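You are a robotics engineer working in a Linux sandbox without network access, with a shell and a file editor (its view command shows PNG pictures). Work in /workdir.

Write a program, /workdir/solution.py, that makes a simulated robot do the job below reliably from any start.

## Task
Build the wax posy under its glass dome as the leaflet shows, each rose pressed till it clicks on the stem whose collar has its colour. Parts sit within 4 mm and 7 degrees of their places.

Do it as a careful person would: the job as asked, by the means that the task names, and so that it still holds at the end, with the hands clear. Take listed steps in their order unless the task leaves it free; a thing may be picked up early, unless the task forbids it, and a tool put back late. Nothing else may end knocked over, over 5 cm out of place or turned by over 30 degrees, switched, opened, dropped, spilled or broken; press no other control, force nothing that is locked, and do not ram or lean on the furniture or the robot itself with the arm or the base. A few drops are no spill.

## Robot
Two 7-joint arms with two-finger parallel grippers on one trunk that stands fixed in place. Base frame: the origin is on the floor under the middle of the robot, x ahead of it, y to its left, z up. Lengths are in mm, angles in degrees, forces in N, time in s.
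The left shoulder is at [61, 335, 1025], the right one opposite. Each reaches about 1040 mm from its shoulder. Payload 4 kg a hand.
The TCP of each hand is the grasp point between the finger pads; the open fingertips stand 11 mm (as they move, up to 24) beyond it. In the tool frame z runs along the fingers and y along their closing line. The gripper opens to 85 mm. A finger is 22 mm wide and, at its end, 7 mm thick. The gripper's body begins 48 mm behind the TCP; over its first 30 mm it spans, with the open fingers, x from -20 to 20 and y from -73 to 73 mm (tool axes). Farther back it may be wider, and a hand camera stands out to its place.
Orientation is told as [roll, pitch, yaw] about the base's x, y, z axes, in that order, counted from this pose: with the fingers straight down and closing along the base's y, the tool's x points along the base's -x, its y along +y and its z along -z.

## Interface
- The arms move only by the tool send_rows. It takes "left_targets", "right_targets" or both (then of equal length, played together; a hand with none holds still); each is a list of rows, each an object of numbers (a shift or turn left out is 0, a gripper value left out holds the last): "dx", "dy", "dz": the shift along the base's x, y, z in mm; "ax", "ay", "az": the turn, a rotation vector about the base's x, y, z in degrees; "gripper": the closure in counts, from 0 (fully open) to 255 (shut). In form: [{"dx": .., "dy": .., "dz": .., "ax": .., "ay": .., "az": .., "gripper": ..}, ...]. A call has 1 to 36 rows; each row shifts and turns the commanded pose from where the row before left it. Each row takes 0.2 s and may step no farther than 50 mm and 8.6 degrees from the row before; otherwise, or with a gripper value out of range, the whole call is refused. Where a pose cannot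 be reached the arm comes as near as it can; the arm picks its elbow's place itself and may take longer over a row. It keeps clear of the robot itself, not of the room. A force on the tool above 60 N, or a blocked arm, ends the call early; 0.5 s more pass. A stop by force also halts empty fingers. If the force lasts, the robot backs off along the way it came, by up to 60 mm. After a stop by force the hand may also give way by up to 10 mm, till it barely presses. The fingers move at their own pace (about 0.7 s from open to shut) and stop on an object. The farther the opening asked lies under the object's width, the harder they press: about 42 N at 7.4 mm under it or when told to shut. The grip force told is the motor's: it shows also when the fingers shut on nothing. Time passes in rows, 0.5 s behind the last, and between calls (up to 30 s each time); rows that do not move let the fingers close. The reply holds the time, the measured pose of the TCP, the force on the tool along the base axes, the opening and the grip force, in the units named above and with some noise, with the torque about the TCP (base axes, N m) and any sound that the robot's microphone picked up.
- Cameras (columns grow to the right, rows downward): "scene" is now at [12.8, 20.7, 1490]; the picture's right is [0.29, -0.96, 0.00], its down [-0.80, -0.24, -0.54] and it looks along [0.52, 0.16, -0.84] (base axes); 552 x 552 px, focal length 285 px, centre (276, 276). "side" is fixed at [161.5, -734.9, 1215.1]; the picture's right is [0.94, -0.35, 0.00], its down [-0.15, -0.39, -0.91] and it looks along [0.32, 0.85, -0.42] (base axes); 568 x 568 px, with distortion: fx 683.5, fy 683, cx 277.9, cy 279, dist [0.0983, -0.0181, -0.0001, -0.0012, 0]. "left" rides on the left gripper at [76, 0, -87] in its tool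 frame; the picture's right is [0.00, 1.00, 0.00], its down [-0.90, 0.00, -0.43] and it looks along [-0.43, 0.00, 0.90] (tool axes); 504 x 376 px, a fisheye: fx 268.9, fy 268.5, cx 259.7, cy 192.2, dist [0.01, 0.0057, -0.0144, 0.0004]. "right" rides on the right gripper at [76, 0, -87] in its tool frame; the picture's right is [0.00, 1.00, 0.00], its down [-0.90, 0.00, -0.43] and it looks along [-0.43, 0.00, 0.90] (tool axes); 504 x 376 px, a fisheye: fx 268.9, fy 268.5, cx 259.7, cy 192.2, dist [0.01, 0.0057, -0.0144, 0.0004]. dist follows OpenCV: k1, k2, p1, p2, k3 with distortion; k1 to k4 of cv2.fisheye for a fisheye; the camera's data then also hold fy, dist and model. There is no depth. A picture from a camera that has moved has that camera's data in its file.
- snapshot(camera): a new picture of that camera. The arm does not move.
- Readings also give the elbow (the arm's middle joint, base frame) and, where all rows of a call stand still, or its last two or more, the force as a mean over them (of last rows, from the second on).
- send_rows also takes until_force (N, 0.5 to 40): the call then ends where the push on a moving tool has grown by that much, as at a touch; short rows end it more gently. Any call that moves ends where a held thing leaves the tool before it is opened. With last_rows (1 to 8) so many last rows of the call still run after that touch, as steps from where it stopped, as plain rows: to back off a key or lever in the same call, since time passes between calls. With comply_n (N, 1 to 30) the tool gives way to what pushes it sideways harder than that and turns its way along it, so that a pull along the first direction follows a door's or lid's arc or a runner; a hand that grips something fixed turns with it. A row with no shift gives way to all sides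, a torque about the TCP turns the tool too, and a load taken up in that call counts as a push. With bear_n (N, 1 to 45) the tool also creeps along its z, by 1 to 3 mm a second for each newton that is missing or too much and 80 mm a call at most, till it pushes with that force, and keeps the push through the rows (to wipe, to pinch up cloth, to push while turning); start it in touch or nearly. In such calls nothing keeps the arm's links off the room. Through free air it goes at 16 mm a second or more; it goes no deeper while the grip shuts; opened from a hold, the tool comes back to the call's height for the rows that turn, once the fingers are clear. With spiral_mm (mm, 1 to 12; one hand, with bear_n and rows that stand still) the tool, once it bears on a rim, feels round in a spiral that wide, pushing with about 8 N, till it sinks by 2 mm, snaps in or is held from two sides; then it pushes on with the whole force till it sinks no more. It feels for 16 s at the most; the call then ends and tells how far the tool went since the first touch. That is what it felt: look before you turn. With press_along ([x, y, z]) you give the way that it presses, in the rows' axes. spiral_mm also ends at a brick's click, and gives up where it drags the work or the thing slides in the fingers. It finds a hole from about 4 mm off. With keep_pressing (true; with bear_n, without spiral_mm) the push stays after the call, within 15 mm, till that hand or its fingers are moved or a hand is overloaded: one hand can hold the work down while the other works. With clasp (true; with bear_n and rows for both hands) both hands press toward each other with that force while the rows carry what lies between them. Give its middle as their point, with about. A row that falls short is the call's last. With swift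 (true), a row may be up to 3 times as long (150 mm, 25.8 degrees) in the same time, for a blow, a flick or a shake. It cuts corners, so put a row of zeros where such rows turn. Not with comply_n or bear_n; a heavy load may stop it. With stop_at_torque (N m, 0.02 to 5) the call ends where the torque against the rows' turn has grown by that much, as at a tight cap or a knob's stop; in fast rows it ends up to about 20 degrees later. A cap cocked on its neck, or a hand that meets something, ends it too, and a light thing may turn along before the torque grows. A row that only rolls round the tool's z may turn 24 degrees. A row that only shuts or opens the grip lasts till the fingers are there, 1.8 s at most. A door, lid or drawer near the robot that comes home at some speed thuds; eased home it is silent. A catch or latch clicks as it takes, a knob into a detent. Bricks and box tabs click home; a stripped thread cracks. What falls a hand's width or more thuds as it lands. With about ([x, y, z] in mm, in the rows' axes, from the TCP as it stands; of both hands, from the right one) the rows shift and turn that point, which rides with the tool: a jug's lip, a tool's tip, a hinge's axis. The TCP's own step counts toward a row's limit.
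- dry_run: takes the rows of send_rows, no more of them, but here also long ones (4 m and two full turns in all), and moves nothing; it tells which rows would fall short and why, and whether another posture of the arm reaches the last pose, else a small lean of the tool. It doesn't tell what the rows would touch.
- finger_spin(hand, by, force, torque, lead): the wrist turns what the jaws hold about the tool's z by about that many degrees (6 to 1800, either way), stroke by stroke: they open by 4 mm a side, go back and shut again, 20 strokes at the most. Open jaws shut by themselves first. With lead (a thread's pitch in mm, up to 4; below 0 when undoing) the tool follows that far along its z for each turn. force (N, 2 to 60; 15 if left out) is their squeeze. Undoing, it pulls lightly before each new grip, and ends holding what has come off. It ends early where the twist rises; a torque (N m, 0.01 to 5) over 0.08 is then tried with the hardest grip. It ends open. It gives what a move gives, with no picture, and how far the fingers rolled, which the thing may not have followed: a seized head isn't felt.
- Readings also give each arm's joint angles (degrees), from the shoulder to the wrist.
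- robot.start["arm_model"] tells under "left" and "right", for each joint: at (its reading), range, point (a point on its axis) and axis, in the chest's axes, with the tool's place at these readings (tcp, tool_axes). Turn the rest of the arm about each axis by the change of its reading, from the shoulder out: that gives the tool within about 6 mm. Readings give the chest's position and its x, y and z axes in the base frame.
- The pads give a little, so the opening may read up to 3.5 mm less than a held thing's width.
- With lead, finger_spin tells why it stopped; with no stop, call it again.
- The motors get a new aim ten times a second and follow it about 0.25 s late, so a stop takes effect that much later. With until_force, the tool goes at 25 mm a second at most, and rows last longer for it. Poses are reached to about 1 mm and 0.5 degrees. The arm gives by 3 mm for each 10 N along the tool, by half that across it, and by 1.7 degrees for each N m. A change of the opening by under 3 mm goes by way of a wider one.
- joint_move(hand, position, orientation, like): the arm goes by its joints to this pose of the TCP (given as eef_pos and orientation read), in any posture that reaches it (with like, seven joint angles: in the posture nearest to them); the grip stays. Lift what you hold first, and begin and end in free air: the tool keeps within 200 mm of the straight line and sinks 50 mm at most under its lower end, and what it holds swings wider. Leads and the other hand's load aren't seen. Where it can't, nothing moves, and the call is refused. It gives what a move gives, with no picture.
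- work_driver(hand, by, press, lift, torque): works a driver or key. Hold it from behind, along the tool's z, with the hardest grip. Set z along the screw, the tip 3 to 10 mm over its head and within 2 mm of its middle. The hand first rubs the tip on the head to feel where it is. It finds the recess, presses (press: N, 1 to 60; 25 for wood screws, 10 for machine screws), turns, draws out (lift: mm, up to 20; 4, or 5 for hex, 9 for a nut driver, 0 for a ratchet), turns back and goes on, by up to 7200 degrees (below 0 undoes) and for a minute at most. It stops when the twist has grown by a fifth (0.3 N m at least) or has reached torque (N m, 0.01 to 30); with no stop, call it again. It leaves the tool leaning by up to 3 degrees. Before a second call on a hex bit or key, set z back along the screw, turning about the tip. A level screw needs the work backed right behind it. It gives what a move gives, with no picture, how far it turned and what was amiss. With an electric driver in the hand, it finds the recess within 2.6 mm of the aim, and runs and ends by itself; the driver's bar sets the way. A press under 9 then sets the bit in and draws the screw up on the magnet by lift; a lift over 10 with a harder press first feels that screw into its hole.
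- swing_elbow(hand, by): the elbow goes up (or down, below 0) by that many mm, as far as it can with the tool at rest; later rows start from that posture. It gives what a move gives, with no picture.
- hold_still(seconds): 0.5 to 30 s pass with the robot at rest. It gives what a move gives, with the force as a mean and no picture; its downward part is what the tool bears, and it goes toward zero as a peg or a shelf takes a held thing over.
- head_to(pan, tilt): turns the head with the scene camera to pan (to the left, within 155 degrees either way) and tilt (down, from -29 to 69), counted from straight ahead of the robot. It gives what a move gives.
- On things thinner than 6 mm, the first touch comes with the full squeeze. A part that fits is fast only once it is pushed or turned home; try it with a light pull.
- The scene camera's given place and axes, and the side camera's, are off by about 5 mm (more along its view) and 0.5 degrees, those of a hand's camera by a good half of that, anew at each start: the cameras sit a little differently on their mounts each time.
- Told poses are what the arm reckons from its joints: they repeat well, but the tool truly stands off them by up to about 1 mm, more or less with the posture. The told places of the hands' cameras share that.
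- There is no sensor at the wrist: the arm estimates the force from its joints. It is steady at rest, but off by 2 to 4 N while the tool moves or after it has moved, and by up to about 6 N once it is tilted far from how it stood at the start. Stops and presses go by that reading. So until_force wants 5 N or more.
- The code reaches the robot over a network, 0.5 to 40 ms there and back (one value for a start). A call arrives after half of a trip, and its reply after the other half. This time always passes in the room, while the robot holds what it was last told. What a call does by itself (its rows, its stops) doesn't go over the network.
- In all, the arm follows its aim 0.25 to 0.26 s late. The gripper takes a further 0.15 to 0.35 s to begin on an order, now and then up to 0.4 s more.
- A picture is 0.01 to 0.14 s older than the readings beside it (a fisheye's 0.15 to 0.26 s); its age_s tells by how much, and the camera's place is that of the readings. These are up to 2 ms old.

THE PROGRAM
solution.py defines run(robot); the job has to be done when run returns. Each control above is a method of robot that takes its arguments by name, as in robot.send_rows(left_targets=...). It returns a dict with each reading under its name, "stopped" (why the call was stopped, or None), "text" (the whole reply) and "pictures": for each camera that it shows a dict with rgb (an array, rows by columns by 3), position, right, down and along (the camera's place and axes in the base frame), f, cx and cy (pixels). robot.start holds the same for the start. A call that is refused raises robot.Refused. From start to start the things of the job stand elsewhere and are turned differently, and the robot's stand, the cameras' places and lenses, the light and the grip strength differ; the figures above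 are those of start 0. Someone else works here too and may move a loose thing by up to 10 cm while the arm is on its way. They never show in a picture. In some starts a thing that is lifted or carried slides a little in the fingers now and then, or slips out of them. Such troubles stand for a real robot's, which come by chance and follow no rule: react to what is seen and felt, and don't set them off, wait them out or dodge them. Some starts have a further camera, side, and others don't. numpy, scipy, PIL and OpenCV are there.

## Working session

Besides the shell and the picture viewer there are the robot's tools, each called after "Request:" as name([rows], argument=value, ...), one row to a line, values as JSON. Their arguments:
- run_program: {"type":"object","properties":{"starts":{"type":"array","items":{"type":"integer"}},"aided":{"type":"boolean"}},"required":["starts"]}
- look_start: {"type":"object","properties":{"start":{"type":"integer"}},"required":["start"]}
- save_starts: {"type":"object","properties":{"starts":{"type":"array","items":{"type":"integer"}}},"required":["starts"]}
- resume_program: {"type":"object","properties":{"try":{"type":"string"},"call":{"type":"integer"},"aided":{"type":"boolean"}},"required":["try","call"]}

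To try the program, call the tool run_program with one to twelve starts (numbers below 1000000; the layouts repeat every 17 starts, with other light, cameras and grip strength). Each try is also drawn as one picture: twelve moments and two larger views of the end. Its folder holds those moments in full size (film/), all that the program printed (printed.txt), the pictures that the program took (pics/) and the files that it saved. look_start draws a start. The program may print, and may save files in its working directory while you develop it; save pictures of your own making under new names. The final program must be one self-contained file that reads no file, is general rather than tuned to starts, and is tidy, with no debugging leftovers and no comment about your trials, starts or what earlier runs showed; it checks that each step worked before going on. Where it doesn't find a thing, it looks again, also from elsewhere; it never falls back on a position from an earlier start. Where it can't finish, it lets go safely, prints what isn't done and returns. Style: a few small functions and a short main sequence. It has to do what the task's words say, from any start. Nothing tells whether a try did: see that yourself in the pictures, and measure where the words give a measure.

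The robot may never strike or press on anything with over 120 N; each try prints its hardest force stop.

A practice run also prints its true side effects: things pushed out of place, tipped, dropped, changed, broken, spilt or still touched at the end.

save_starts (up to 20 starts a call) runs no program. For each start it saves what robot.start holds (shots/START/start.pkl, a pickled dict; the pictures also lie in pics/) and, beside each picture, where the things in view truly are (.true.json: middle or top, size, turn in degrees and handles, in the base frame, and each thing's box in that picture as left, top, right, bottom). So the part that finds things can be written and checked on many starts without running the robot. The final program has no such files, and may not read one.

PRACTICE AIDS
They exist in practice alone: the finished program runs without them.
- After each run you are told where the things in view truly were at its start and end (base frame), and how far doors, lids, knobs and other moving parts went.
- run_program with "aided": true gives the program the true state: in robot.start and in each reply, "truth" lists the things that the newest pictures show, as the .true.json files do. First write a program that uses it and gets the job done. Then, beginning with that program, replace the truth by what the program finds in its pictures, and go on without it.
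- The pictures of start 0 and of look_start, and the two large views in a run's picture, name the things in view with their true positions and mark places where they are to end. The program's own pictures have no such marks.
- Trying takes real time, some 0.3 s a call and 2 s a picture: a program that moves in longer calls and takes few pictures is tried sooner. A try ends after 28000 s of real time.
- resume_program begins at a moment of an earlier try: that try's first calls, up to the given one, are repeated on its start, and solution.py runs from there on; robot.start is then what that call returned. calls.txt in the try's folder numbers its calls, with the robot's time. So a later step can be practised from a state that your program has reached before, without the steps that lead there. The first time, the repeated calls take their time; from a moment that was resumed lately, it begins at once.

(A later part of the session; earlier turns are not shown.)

Request:
run_program(starts=[34,36,37,38,39,40,42,43,44,46,47,48], aided=true)

```text
start 34: the program ran to its end; ended at 1045 s after 883 calls; force stops 0; side effects: none; picture: runs/023_start34/film.png
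truly, at the start (base frame, mm): green stem holder middle [296.0, 169.0, 756.0], turned -112.0 degrees; short stem middle [459.0, -21.0, 771.0], turned -90.0 degrees; medium stem middle [459.0, -101.0, 777.0], turned -90.0 degrees; long stem middle [459.0, -61.0, 784.0], turned -90.0 degrees; tall stem middle [459.0, -141.0, 798.0], turned -90.0 degrees; wax leaf middle [614.0, -176.0, 743.0], turned -28.0 degrees; wax leaf middle [298.0, -172.0, 743.0], turned 12.0 degrees; wax leaf middle [334.0, -186.0, 743.0], turned 94.0 degrees; glass dome middle [400.0, 353.0, 831.0], turned 123.0 degrees; yellow wax rose middle [499.0, -200.0, 757.0], turned -104.0 degrees; red wax rose middle [334.0, 13.0, 757.0], turned -61.0 degrees; pink wax rose middle [344.0, -129.0, 767.0], turned 18.0 degrees; white wax rose middle [368.0, -63.0, 767.0], turned 138.0 degrees; leaflet middle [634.0, 70.0, 888.0], turned -90.0 degrees; walnut base middle [450.0, 100.0, 753.0], turned -90.0 degrees; leaf rest middle [525.0, -85.0, 751.0], turned -90.0 degrees
truly, at the end (base frame, mm): green stem holder middle [449.0, 100.0, 774.0], turned 151.0 degrees; short stem middle [435.0, 75.0, 785.0], turned -60.0 degrees; medium stem middle [435.0, 126.0, 792.0], turned 120.0 degrees; long stem middle [479.0, 100.0, 798.0], turned -104.0 degrees; tall stem middle [450.0, 101.0, 812.0], turned -89.0 degrees; wax leaf middle [409.0, 100.0, 787.0], turned 91.0 degrees; wax leaf middle [469.0, 66.0, 787.0], turned -149.0 degrees; wax leaf middle [469.0, 135.0, 787.0], turned -29.0 degrees; glass dome middle [451.0, 101.0, 849.0], turned 123.0 degrees; yellow wax rose middle [435.0, 75.0, 815.0], turned -119.0 degrees; red wax rose middle [437.0, 128.0, 828.0], turned -110.0 degrees; pink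 wax rose middle [481.0, 99.0, 841.0], turned -20.0 degrees; white wax rose middle [450.0, 101.0, 870.0], turned 108.0 degrees; brass wick pin middle [520.0, 617.0, 807.0], turned -90.0 degrees; black centring cap middle [425.0, 595.0, 748.0], turned -99.0 degrees; red collar middle [330.0, 620.0, 747.0], turned -76.0 degrees
The posy stands under its dome.
t=1045

start 36: the program ran to its end; ended at 827 s after 753 calls; force stops 0; side effects: none; picture: runs/023_start36/film.png
truly, at the start (base frame, mm): green stem holder middle [419.0, 199.0, 756.0], turned -180.0 degrees; short stem middle [560.0, -85.0, 771.0], turned -90.0 degrees; medium stem middle [560.0, -165.0, 777.0], turned -90.0 degrees; long stem middle [560.0, -125.0, 784.0], turned -90.0 degrees; tall stem middle [560.0, -205.0, 798.0], turned -90.0 degrees; wax leaf middle [611.0, -275.0, 743.0], turned -132.0 degrees; wax leaf middle [643.0, -228.0, 743.0], turned 21.0 degrees; wax leaf middle [431.0, 93.0, 743.0], turned -15.0 degrees; glass dome middle [570.0, 217.0, 831.0], turned 164.0 degrees; yellow wax rose middle [454.0, -274.0, 757.0], turned 13.0 degrees; red wax rose middle [459.0, -190.0, 767.0], turned 50.0 degrees; pink wax rose middle [418.0, -34.0, 757.0], turned -164.0 degrees; white wax rose middle [377.0, -159.0, 757.0], turned 8.0 degrees; walnut base middle [550.0, 50.0, 753.0], turned -90.0 degrees; leaflet middle [739.0, 38.0, 888.0], turned -91.0 degrees; rose rest middle [459.0, -172.0, 749.0], turned -98.0 degrees
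truly, at the end (base frame, mm): green stem holder middle [550.0, 50.0, 774.0], turned 150.0 degrees; short stem middle [536.0, 25.0, 785.0], turned -105.0 degrees; medium stem middle [536.0, 75.0, 791.0], turned 105.0 degrees; long stem middle [580.0, 51.0, 798.0], turned -106.0 degrees; tall stem middle [551.0, 51.0, 812.0], turned -104.0 degrees; wax leaf middle [570.0, 16.0, 787.0], turned -150.0 degrees; wax leaf middle [510.0, 50.0, 787.0], turned 90.0 degrees; wax leaf middle [570.0, 85.0, 787.0], turned -30.0 degrees; glass dome middle [551.0, 50.0, 849.0], turned 164.0 degrees; yellow wax rose middle [536.0, 25.0, 815.0], turned -22.0 degrees; red wax rose middle [536.0, 75.0, 828.0], turned 35.0 degrees; pink wax rose middle [580.0, 51.0, 841.0], turned 46.0 degrees; white wax rose middle [551.0, 53.0, 870.0], turned 83.0 degrees; red collar middle [430.0, 570.0, 747.0], turned -76.0 degrees; black centring cap middle [525.0, 545.0, 748.0], turned -99.0 degrees; brass wick pin middle [620.0, 567.0, 807.0], turned -90.0 degrees
Looking round again, as the holder is no longer held.
The posy stands under its dome.
t=827

start 37: the program ran to its end; ended at 1485 s after 1198 calls; force stops 0; side effects: none; picture: runs/023_start37/film.png
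truly, at the start (base frame, mm): green stem holder middle [446.0, 239.0, 756.0], turned 47.0 degrees; short stem middle [614.0, -61.0, 771.0], turned -90.0 degrees; medium stem middle [614.0, -141.0, 777.0], turned -90.0 degrees; long stem middle [614.0, -101.0, 784.0], turned -90.0 degrees; tall stem middle [615.0, -181.0, 798.0], turned -90.0 degrees; wax leaf middle [470.0, 35.0, 743.0], turned 117.0 degrees; wax leaf middle [478.0, 141.0, 743.0], turned -11.0 degrees; wax leaf middle [809.0, -286.0, 740.0], turned -174.0 degrees; glass dome middle [629.0, 332.0, 831.0], turned -141.0 degrees; yellow wax rose middle [464.0, -110.0, 767.0], turned 133.0 degrees; red wax rose middle [535.0, -249.0, 757.0], turned -126.0 degrees; pink wax rose middle [601.0, -262.0, 757.0], turned 174.0 degrees; white wax rose middle [679.0, -256.0, 757.0], turned -69.0 degrees; rose rest middle [518.0, -132.0, 749.0], turned -92.0 degrees; stem rest middle [614.0, -121.0, 752.0], turned -90.0 degrees; leaf rest middle [675.0, -135.0, 751.0], turned -90.0 degrees
truly, at the end (base frame, mm): green stem holder middle [599.0, 50.0, 774.0], turned 31.0 degrees; short stem middle [585.0, 25.0, 785.0], turned -59.0 degrees; medium stem middle [584.0, 75.0, 791.0], turned 92.0 degrees; long stem middle [629.0, 52.0, 798.0], turned -119.0 degrees; tall stem middle [599.0, 50.0, 812.0], turned -103.0 degrees; wax leaf middle [620.0, 16.0, 787.0], turned -149.0 degrees; wax leaf middle [618.0, 85.0, 787.0], turned -29.0 degrees; wax leaf middle [559.0, 49.0, 787.0], turned 91.0 degrees; glass dome middle [601.0, 50.0, 849.0], turned 158.0 degrees; yellow wax rose middle [585.0, 25.0, 815.0], turned 104.0 degrees; red wax rose middle [584.0, 75.0, 828.0], turned -111.0 degrees; pink wax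 rose middle [631.0, 54.0, 841.0], turned 55.0 degrees; white wax rose middle [599.0, 50.0, 870.0], turned -24.0 degrees; red collar middle [480.0, 570.0, 747.0], turned -76.0 degrees; black centring cap middle [575.0, 545.0, 748.0], turned -99.0 degrees; brass wick pin middle [670.0, 567.0, 807.0], turned -90.0 degrees
Looking round again, as there is no way to take the leaf.
Looking round again, as there is no way to take the leaf.
Looking round again, as there is no way to take the leaf.
Looking round again, as there is no way to take the leaf.
Looking round again, as there is no way to take the leaf.
Looking round again, as there is no way to take the leaf.
The posy stands under its dome.
t=1485

start 38: the program ran to its end; ended at 889 s after 775 calls; force stops 0; side effects: none; picture: runs/023_start38/film.png
truly, at the start (base frame, mm): green stem holder middle [372.0, 193.0, 756.0], turned -99.0 degrees; short stem middle [464.0, -64.0, 771.0], turned -97.0 degrees; medium stem middle [454.0, -143.0, 777.0], turned -97.0 degrees; long stem middle [459.0, -104.0, 784.0], turned -97.0 degrees; tall stem middle [449.0, -183.0, 798.0], turned -97.0 degrees; wax leaf middle [486.0, -256.0, 743.0], turned 74.0 degrees; wax leaf middle [648.0, -267.0, 743.0], turned -118.0 degrees; wax leaf middle [392.0, -212.0, 743.0], turned 7.0 degrees; glass dome middle [455.0, 348.0, 831.0], turned -127.0 degrees; yellow wax rose middle [298.0, -244.0, 757.0], turned 100.0 degrees; red wax rose middle [332.0, -27.0, 757.0], turned 130.0 degrees; pink wax rose middle [333.0, -171.0, 767.0], turned 85.0 degrees; white wax rose middle [317.0, 48.0, 757.0], turned -129.0 degrees; leaflet middle [639.0, 3.0, 888.0], turned -91.0 degrees; leaf rest middle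 [525.0, -135.0, 751.0], turned -90.0 degrees; stem rest middle [456.0, -124.0, 752.0], turned -97.0 degrees
truly, at the end (base frame, mm): green stem holder middle [450.0, 51.0, 774.0], turned 149.0 degrees; short stem middle [435.0, 25.0, 785.0], turned -127.0 degrees; medium stem middle [436.0, 77.0, 791.0], turned -112.0 degrees; long stem middle [478.0, 52.0, 798.0], turned -67.0 degrees; tall stem middle [450.0, 51.0, 812.0], turned -82.0 degrees; wax leaf middle [470.0, 16.0, 787.0], turned -151.0 degrees; wax leaf middle [470.0, 85.0, 787.0], turned -31.0 degrees; wax leaf middle [410.0, 52.0, 787.0], turned 89.0 degrees; glass dome middle [450.0, 51.0, 849.0], turned -127.0 degrees; yellow wax rose middle [434.0, 24.0, 815.0], turned -66.0 degrees; red wax rose middle [436.0, 77.0, 828.0], turned -169.0 degrees; pink wax rose middle [476.0, 54.0, 841.0], turned 24.0 degrees; white wax rose middle [450.0, 51.0, 870.0], turned 141.0 degrees; brass wick pin middle [520.0, 567.0, 807.0], turned -90.0 degrees; black centring cap middle [425.0, 545.0, 748.0], turned -99.0 degrees; red collar middle [330.0, 570.0, 747.0], turned -76.0 degrees
The posy stands under its dome.
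t=890

start 39: the program ran to its end; ended at 849 s after 750 calls; force stops 0; side effects: none; picture: runs/023_start39/film.png
truly, at the start (base frame, mm): green stem holder middle [323.0, 362.0, 756.0], turned 96.0 degrees; short stem middle [470.0, -16.0, 771.0], turned -90.0 degrees; medium stem middle [470.0, -96.0, 777.0], turned -90.0 degrees; long stem middle [470.0, -56.0, 784.0], turned -90.0 degrees; tall stem middle [470.0, -136.0, 798.0], turned -90.0 degrees; wax leaf middle [316.0, 248.0, 743.0], turned 44.0 degrees; wax leaf middle [372.0, 18.0, 743.0], turned 15.0 degrees; wax leaf middle [505.0, -190.0, 743.0], turned 36.0 degrees; glass dome middle [464.0, 315.0, 831.0], turned -100.0 degrees; yellow wax rose middle [381.0, -187.0, 757.0], turned 43.0 degrees; red wax rose middle [285.0, -204.0, 757.0], turned 50.0 degrees; pink wax rose middle [377.0, -87.0, 767.0], turned 60.0 degrees; white wax rose middle [309.0, 29.0, 757.0], turned 118.0 degrees; leaf rest middle [525.0, -85.0, 751.0], turned -90.0 degrees; stem rest middle [470.0, -76.0, 752.0], turned -90.0 degrees; leaflet middle [635.0, 94.0, 888.0], turned -90.0 degrees
truly, at the end (base frame, mm): green stem holder middle [449.0, 100.0, 774.0], turned 30.0 degrees; short stem middle [435.0, 75.0, 785.0], turned -120.0 degrees; medium stem middle [435.0, 125.0, 791.0], turned -120.0 degrees; long stem middle [479.0, 100.0, 798.0], turned -59.0 degrees; tall stem middle [450.0, 100.0, 812.0], turned -75.0 degrees; wax leaf middle [410.0, 100.0, 787.0], turned 90.0 degrees; wax leaf middle [469.0, 65.0, 787.0], turned -150.0 degrees; wax leaf middle [470.0, 134.0, 787.0], turned -30.0 degrees; glass dome middle [450.0, 99.0, 849.0], turned -100.0 degrees; yellow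 wax rose middle [435.0, 75.0, 815.0], turned -121.0 degrees; red wax rose middle [435.0, 125.0, 828.0], turned 96.0 degrees; pink wax rose middle [479.0, 100.0, 841.0], turned 60.0 degrees; white wax rose middle [450.0, 101.0, 870.0], turned 179.0 degrees; brass wick pin middle [520.0, 617.0, 807.0], turned -90.0 degrees; black centring cap middle [425.0, 595.0, 748.0], turned -99.0 degrees; red collar middle [330.0, 620.0, 747.0], turned -76.0 degrees
The posy stands under its dome.
t=849

start 40: the program ran to its end; ended at 1427 s after 1169 calls; force stops 0; side effects: none; picture: runs/023_start40/film.png
truly, at the start (base frame, mm): green stem holder middle [329.0, 318.0, 756.0], turned 56.0 degrees; short stem middle [456.0, -70.0, 771.0], turned -95.0 degrees; medium stem middle [449.0, -149.0, 777.0], turned -95.0 degrees; long stem middle [452.0, -109.0, 784.0], turned -95.0 degrees; tall stem middle [446.0, -189.0, 798.0], turned -95.0 degrees; wax leaf middle [533.0, -234.0, 743.0], turned 120.0 degrees; wax leaf middle [431.0, -257.0, 743.0], turned -145.0 degrees; wax leaf middle [509.0, -108.0, 748.0], turned 95.0 degrees; glass dome middle [478.0, 236.0, 831.0], turned -96.0 degrees; yellow wax rose middle [342.0, -272.0, 757.0], turned -20.0 degrees; red wax rose middle [330.0, 154.0, 757.0], turned 149.0 degrees; pink wax rose middle [488.0, -264.0, 757.0], turned -105.0 degrees; white wax rose middle [329.0, 54.0, 757.0], turned 146.0 degrees; leaflet middle [630.0, 59.0, 888.0], turned -90.0 degrees; walnut base middle [450.0, 50.0, 753.0], turned -90.0 degrees; stem rest middle [451.0, -129.0, 752.0], turned -95.0 degrees
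truly, at the end (base frame, mm): green stem holder middle [450.0, 51.0, 774.0], turned 26.0 degrees; short stem middle [427.0, -66.0, 749.0], turned -95.0 degrees; medium stem middle [437.0, 77.0, 791.0], turned 112.0 degrees; long stem middle [479.0, 49.0, 798.0], turned -69.0 degrees; tall stem middle [450.0, 51.0, 812.0], turned -97.0 degrees; wax leaf middle [410.0, 54.0, 787.0], turned 86.0 degrees; wax leaf middle [468.0, 15.0, 787.0], turned -154.0 degrees; wax leaf middle [472.0, 84.0, 787.0], turned -34.0 degrees; glass dome middle [478.0, 236.0, 831.0], turned -96.0 degrees; yellow wax rose middle [342.0, -272.0, 757.0], turned -20.0 degrees; red wax rose middle [330.0, 154.0, 757.0], turned 149.0 degrees; pink wax rose middle [488.0, -264.0, 757.0], turned -105.0 degrees; white wax rose middle [329.0, 54.0, 757.0], turned 146.0 degrees; rose rest middle [350.0, -140.0, 749.0], turned -90.0 degrees; stem rest middle [450.0, -130.0, 752.0], turned -95.0 degrees; leaf rest middle [525.0, -135.0, 751.0], turned -90.0 degrees
Looking round again, as the yellow stem is no longer held.
Looking round again, as there is no way to take the yellow stem.
Looking round again, as there is no way to take the yellow stem.
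Looking round again, as there is no way to take the yellow stem.
Looking round again, as there is no way to take the yellow stem.
Looking round again, as there is no way to take the yellow stem.
Looking round again, as there is no way to take the yellow stem.
Looking round again, as there is no way to take the yellow stem.
Looking round again, as there is no way to take the yellow stem.
ABORTED
t=1427

start 42: the program ran to its end; ended at 1134 s after 940 calls; force stops 0; side effects: none; picture: runs/023_start42/film.png
truly, at the start (base frame, mm): green stem holder middle [361.0, 39.0, 756.0], turned -2.0 degrees; short stem middle [512.0, -86.0, 771.0], turned -88.0 degrees; medium stem middle [516.0, -166.0, 777.0], turned -88.0 degrees; long stem middle [514.0, -126.0, 784.0], turned -88.0 degrees; tall stem middle [517.0, -206.0, 798.0], turned -88.0 degrees; wax leaf middle [436.0, -57.0, 743.0], turned 92.0 degrees; wax leaf middle [450.0, -256.0, 743.0], turned 53.0 degrees; wax leaf middle [618.0, -95.0, 752.0], turned 35.0 degrees; glass dome middle [504.0, 285.0, 831.0], turned -94.0 degrees; yellow wax rose middle [409.0, -253.0, 757.0], turned 108.0 degrees; red wax rose middle [325.0, -203.0, 757.0], turned 9.0 degrees; pink wax rose middle [539.0, -274.0, 757.0], turned -163.0 degrees; white wax rose middle [337.0, -110.0, 757.0], turned 139.0 degrees; leaflet middle [686.0, 34.0, 888.0], turned -90.0 degrees; walnut base middle [500.0, 50.0, 753.0], turned -90.0 degrees; leaf rest middle [575.0, -135.0, 751.0], turned -90.0 degrees
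truly, at the end (base frame, mm): green stem holder middle [499.0, 50.0, 774.0], turned -89.0 degrees; short stem middle [485.0, 25.0, 785.0], turned -129.0 degrees; medium stem middle [484.0, 75.0, 791.0], turned 144.0 degrees; long stem middle [528.0, 51.0, 798.0], turned -99.0 degrees; tall stem middle [499.0, 51.0, 812.0], turned -83.0 degrees; wax leaf middle [520.0, 16.0, 787.0], turned -149.0 degrees; wax leaf middle [518.0, 85.0, 787.0], turned -29.0 degrees; wax leaf middle [459.0, 49.0, 787.0], turned 91.0 degrees; glass dome middle [500.0, 51.0, 849.0], turned -94.0 degrees; yellow wax rose middle [485.0, 25.0, 815.0], turned 48.0 degrees; red wax rose middle [484.0, 75.0, 828.0], turned -60.0 degrees; pink wax rose middle [528.0, 51.0, 841.0], turned -132.0 degrees; white wax rose middle [499.0, 53.0, 870.0], turned 94.0 degrees; red collar middle [380.0, 570.0, 747.0], turned -76.0 degrees; brass wick pin middle [570.0, 567.0, 807.0], turned -90.0 degrees; black centring cap middle [475.0, 545.0, 748.0], turned -99.0 degrees
Looking round again, as the left arm was stopped: stopped in row 1 (left hand): the held thing left the tool; the commanded pose is now the measured one.
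The posy stands under its dome.
t=1134

start 43: the program ran to its end; ended at 1127 s after 924 calls; force stops 0; side effects: none; picture: runs/023_start43/film.png
truly, at the start (base frame, mm): green stem holder middle [400.0, 187.0, 756.0], turned 69.0 degrees; short stem middle [562.0, -76.0, 771.0], turned -88.0 degrees; medium stem middle [565.0, -156.0, 777.0], turned -88.0 degrees; long stem middle [563.0, -116.0, 784.0], turned -88.0 degrees; tall stem middle [566.0, -196.0, 798.0], turned -88.0 degrees; wax leaf middle [657.0, -46.0, 743.0], turned -65.0 degrees; wax leaf middle [651.0, -100.0, 748.0], turned -28.0 degrees; wax leaf middle [623.0, -219.0, 747.0], turned 17.0 degrees; glass dome middle [558.0, 248.0, 831.0], turned 105.0 degrees; yellow wax rose middle [551.0, -274.0, 757.0], turned 39.0 degrees; red wax rose middle [454.0, -241.0, 757.0], turned 2.0 degrees; pink wax rose middle [390.0, -43.0, 757.0], turned 89.0 degrees; white wax rose middle [490.0, -67.0, 754.0], turned 39.0 degrees; rose rest middle [450.0, -140.0, 749.0], turned -90.0 degrees; stem rest middle [564.0, -136.0, 752.0], turned -88.0 degrees; leaf rest middle [625.0, -135.0, 751.0], turned -90.0 degrees
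truly, at the end (base frame, mm): green stem holder middle [550.0, 50.0, 774.0], turned 31.0 degrees; short stem middle [536.0, 24.0, 785.0], turned -42.0 degrees; medium stem middle [535.0, 74.0, 791.0], turned 93.0 degrees; long stem middle [579.0, 51.0, 798.0], turned -102.0 degrees; tall stem middle [550.0, 51.0, 812.0], turned -101.0 degrees; wax leaf middle [569.0, 85.0, 787.0], turned -29.0 degrees; wax leaf middle [510.0, 49.0, 787.0], turned 91.0 degrees; wax leaf middle [570.0, 16.0, 787.0], turned -149.0 degrees; glass dome middle [551.0, 51.0, 849.0], turned 105.0 degrees; yellow wax rose middle [536.0, 24.0, 815.0], turned 39.0 degrees; red wax rose middle [535.0, 74.0, 828.0], turned -12.0 degrees; pink wax rose middle [579.0, 51.0, 841.0], turned -66.0 degrees; white wax rose middle [549.0, 52.0, 870.0], turned 67.0 degrees; red collar middle [430.0, 570.0, 747.0], turned -76.0 degrees; black centring cap middle [525.0, 545.0, 748.0], turned -99.0 degrees; brass wick pin middle [620.0, 567.0, 807.0], turned -90.0 degrees
The posy stands under its dome.
t=1127

start 44: the program ran to its end; ended at 1044 s after 867 calls; force stops 0; side effects: none; picture: runs/023_start44/film.png
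truly, at the start (base frame, mm): green stem holder middle [429.0, 107.0, 756.0], turned 166.0 degrees; short stem middle [610.0, -85.0, 771.0], turned -90.0 degrees; medium stem middle [610.0, -165.0, 777.0], turned -90.0 degrees; long stem middle [610.0, -125.0, 784.0], turned -90.0 degrees; tall stem middle [610.0, -205.0, 798.0], turned -90.0 degrees; wax leaf middle [704.0, -230.0, 743.0], turned 97.0 degrees; wax leaf middle [806.0, -267.0, 743.0], turned -154.0 degrees; wax leaf middle [707.0, -265.0, 743.0], turned -81.0 degrees; glass dome middle [613.0, 248.0, 831.0], turned 23.0 degrees; yellow wax rose middle [445.0, 9.0, 757.0], turned -135.0 degrees; red wax rose middle [436.0, -232.0, 757.0], turned 68.0 degrees; pink wax rose middle [443.0, -128.0, 767.0], turned 166.0 degrees; white wax rose middle [507.0, -247.0, 757.0], turned 11.0 degrees; walnut base middle [600.0, 50.0, 753.0], turned -90.0 degrees; leaflet middle [787.0, 41.0, 888.0], turned -89.0 degrees; rose rest middle [495.0, -136.0, 749.0], turned -91.0 degrees
truly, at the end (base frame, mm): green stem holder middle [600.0, 51.0, 774.0], turned 149.0 degrees; short stem middle [585.0, 25.0, 785.0], turned -91.0 degrees; medium stem middle [586.0, 76.0, 791.0], turned 90.0 degrees; long stem middle [630.0, 51.0, 798.0], turned -120.0 degrees; tall stem middle [601.0, 52.0, 812.0], turned -90.0 degrees; wax leaf middle [620.0, 16.0, 787.0], turned -151.0 degrees; wax leaf middle [561.0, 51.0, 787.0], turned 89.0 degrees; wax leaf middle [621.0, 85.0, 787.0], turned -31.0 degrees; glass dome middle [601.0, 51.0, 849.0], turned -37.0 degrees; yellow wax rose middle [584.0, 24.0, 815.0], turned 161.0 degrees; red wax rose middle [586.0, 76.0, 828.0], turned -6.0 degrees; pink wax rose middle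 [630.0, 51.0, 841.0], turned -44.0 degrees; white wax rose middle [601.0, 53.0, 870.0], turned 87.0 degrees; red collar middle [480.0, 570.0, 747.0], turned -76.0 degrees; black centring cap middle [575.0, 545.0, 748.0], turned -99.0 degrees; brass wick pin middle [670.0, 567.0, 807.0], turned -90.0 degrees
The posy stands under its dome.
t=1044

start 46: the program ran to its end; ended at 847 s after 811 calls; force stops 0; side effects: none; picture: runs/023_start46/film.png
truly, at the start (base frame, mm): green stem holder middle [343.0, 193.0, 756.0], turned -85.0 degrees; short stem middle [460.0, -85.0, 771.0], turned -90.0 degrees; medium stem middle [460.0, -165.0, 777.0], turned -90.0 degrees; long stem middle [460.0, -125.0, 784.0], turned -90.0 degrees; tall stem middle [460.0, -205.0, 798.0], turned -90.0 degrees; wax leaf middle [415.0, 175.0, 743.0], turned 115.0 degrees; wax leaf middle [486.0, 184.0, 743.0], turned -20.0 degrees; wax leaf middle [633.0, -220.0, 743.0], turned 1.0 degrees; glass dome middle [473.0, 384.0, 831.0], turned -143.0 degrees; yellow wax rose middle [286.0, -120.0, 755.0], turned 161.0 degrees; red wax rose middle [375.0, -62.0, 757.0], turned 85.0 degrees; pink wax rose middle [351.0, -246.0, 757.0], turned -122.0 degrees; white wax rose middle [312.0, 68.0, 757.0], turned -93.0 degrees; leaf rest middle [525.0, -135.0, 751.0], turned -90.0 degrees; stem rest middle [460.0, -145.0, 752.0], turned -90.0 degrees; leaflet middle [629.0, 57.0, 888.0], turned -89.0 degrees
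truly, at the end (base frame, mm): green stem holder middle [449.0, 51.0, 774.0], turned -90.0 degrees; short stem middle [434.0, 26.0, 785.0], turned -112.0 degrees; medium stem middle [434.0, 76.0, 791.0], turned 119.0 degrees; long stem middle [478.0, 51.0, 798.0], turned -106.0 degrees; tall stem middle [450.0, 51.0, 812.0], turned -88.0 degrees; wax leaf middle [409.0, 51.0, 787.0], turned 90.0 degrees; wax leaf middle [468.0, 85.0, 787.0], turned -30.0 degrees; wax leaf middle [469.0, 16.0, 787.0], turned -150.0 degrees; glass dome middle [450.0, 50.0, 849.0], turned -143.0 degrees; yellow wax rose middle [434.0, 28.0, 815.0], turned 31.0 degrees; red wax rose middle [434.0, 75.0, 828.0], turned 174.0 degrees; pink wax rose middle [478.0, 51.0, 841.0], turned -122.0 degrees; white wax rose middle [451.0, 51.0, 870.0], turned -64.0 degrees; brass wick pin middle [520.0, 567.0, 807.0], turned -90.0 degrees; black centring cap middle [425.0, 545.0, 748.0], turned -99.0 degrees; red collar middle [330.0, 570.0, 747.0], turned -76.0 degrees
The posy stands under its dome.
t=847

start 47: the program ran to its end; ended at 1386 s after 1098 calls; force stops 0; side effects: none; picture: runs/023_start47/film.png
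truly, at the start (base frame, mm): green stem holder middle [297.0, 162.0, 756.0], turned 55.0 degrees; short stem middle [461.0, -126.0, 771.0], turned -95.0 degrees; medium stem middle [455.0, -206.0, 777.0], turned -95.0 degrees; long stem middle [458.0, -166.0, 784.0], turned -95.0 degrees; tall stem middle [452.0, -246.0, 798.0], turned -95.0 degrees; wax leaf middle [417.0, -323.0, 743.0], turned -87.0 degrees; wax leaf middle [302.0, 69.0, 743.0], turned 68.0 degrees; wax leaf middle [515.0, -127.0, 748.0], turned 86.0 degrees; glass dome middle [459.0, 285.0, 831.0], turned -99.0 degrees; yellow wax rose middle [275.0, -206.0, 757.0], turned -18.0 degrees; red wax rose middle [341.0, -297.0, 757.0], turned 114.0 degrees; pink wax rose middle [305.0, -111.0, 757.0], turned -88.0 degrees; white wax rose middle [313.0, -35.0, 757.0], turned 49.0 degrees; leaflet middle [635.0, -22.0, 888.0], turned -92.0 degrees; walnut base middle [450.0, 0.0, 753.0], turned -90.0 degrees; stem rest middle [457.0, -186.0, 752.0], turned -95.0 degrees
truly, at the end (base frame, mm): green stem holder middle [449.0, 1.0, 774.0], turned 31.0 degrees; short stem middle [435.0, -26.0, 785.0], turned -108.0 degrees; medium stem middle [435.0, 25.0, 792.0], turned 132.0 degrees; long stem middle [479.0, 1.0, 798.0], turned -108.0 degrees; tall stem middle [449.0, 1.0, 812.0], turned -91.0 degrees; wax leaf middle [469.0, 35.0, 787.0], turned -29.0 degrees; wax leaf middle [409.0, 0.0, 787.0], turned 91.0 degrees; wax leaf middle [470.0, -34.0, 787.0], turned -149.0 degrees; glass dome middle [450.0, 1.0, 849.0], turned -99.0 degrees; yellow wax rose middle [434.0, -27.0, 815.0], turned -108.0 degrees; red wax rose middle [436.0, 24.0, 828.0], turned 68.0 degrees; pink wax rose middle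 [479.0, 1.0, 841.0], turned -132.0 degrees; white wax rose middle [449.0, 1.0, 870.0], turned 19.0 degrees; brass wick pin middle [520.0, 517.0, 807.0], turned -90.0 degrees; black centring cap middle [425.0, 495.0, 748.0], turned -99.0 degrees; red collar middle [330.0, 520.0, 747.0], turned -76.0 degrees
Looking round again, as the leaf is no longer held.
Looking round again, as the leaf is no longer held.
The posy stands under its dome.
t=1386

start 48: the program ran to its end; ended at 1272 s after 1191 calls; force stops 0; side effects: none; picture: runs/023_start48/film.png
truly, at the start (base frame, mm): green stem holder middle [441.0, 55.0, 756.0], turned 170.0 degrees; short stem middle [600.0, -121.0, 771.0], turned -98.0 degrees; medium stem middle [588.0, -200.0, 777.0], turned -98.0 degrees; long stem middle [594.0, -161.0, 784.0], turned -98.0 degrees; tall stem middle [582.0, -240.0, 798.0], turned -98.0 degrees; wax leaf middle [479.0, -82.0, 743.0], turned 131.0 degrees; wax leaf middle [620.0, 152.0, 743.0], turned 80.0 degrees; wax leaf middle [550.0, 129.0, 743.0], turned 117.0 degrees; glass dome middle [585.0, 293.0, 831.0], turned 98.0 degrees; yellow wax rose middle [615.0, -317.0, 757.0], turned -58.0 degrees; red wax rose middle [507.0, -288.0, 757.0], turned 111.0 degrees; pink wax rose middle [431.0, -224.0, 767.0], turned 12.0 degrees; white wax rose middle [434.0, -76.0, 757.0], turned 22.0 degrees; rose rest middle [481.0, -187.0, 749.0], turned -93.0 degrees; stem rest middle [591.0, -180.0, 752.0], turned -98.0 degrees; walnut base middle [600.0, 0.0, 753.0], turned -90.0 degrees
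truly, at the end (base frame, mm): green stem holder middle [600.0, 1.0, 774.0], turned 148.0 degrees; short stem middle [585.0, -24.0, 785.0], turned -116.0 degrees; medium stem middle [586.0, 25.0, 792.0], turned 80.0 degrees; long stem middle [629.0, 0.0, 798.0], turned -130.0 degrees; tall stem middle [601.0, 1.0, 812.0], turned -98.0 degrees; wax leaf middle [561.0, 2.0, 787.0], turned 88.0 degrees; wax leaf middle [619.0, -34.0, 787.0], turned -152.0 degrees; wax leaf middle [621.0, 35.0, 787.0], turned -32.0 degrees; glass dome middle [600.0, 0.0, 849.0], turned 25.0 degrees; yellow wax rose middle [585.0, -24.0, 815.0], turned -138.0 degrees; red wax rose middle [586.0, 23.0, 828.0], turned -140.0 degrees; pink wax rose middle [630.0, 0.0, 841.0], turned -138.0 degrees; white wax rose middle [601.0, 1.0, 870.0], turned 66.0 degrees; red collar middle [480.0, 520.0, 747.0], turned -76.0 degrees; black centring cap middle [575.0, 495.0, 748.0], turned -99.0 degrees; mould foot middle [600.0, 640.0, 754.0], turned -90.0 degrees
Looking round again, as the right arm was stopped: stopped in row 20 (right hand): the held thing left the tool; the commanded pose is now the measured one.
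Looking round again, as the yellow rose does not go in.
The posy stands under its dome.
t=1272
```

```bash
cd /workdir && ls && ls tries 2>/dev/null | tail -20; wc -l src/*.py; ls dev
```

```text
__pycache__
dev
pics
runs
shots
solution.py
src
start0
truth.txt
   96 src/10_geometry.py
   95 src/15_shapes.py
  209 src/20_vision.py
  132 src/30_arm.py
  259 src/40_scene.py
  102 src/45_map.py
  223 src/50_plan.py
  383 src/60_job.py
 1499 total
base.py
build.sh
cases.py
col.py
drops.py
geo.py
h.py
hook.py
layouts.py
mont.py
moves.py
pushes.py
r4.sh
relean.py
show.py
slips.py
sub.py
sum.sh
survey_run.py
t1.py
t10.py
t11.py
t12.py
t13.py
t14.py
t15.py
t16.py
t2.py
t20.py
t21.py
t22.py
t23.py
t24.py
t25.py
t26.py
t27.py
t28.py
t29.py
t3.py
t30.py
t31.py
t32.py
t4.py
t5.py
t6.py
t7.py
t8.py
t9.py
tr.sh
w.py
```

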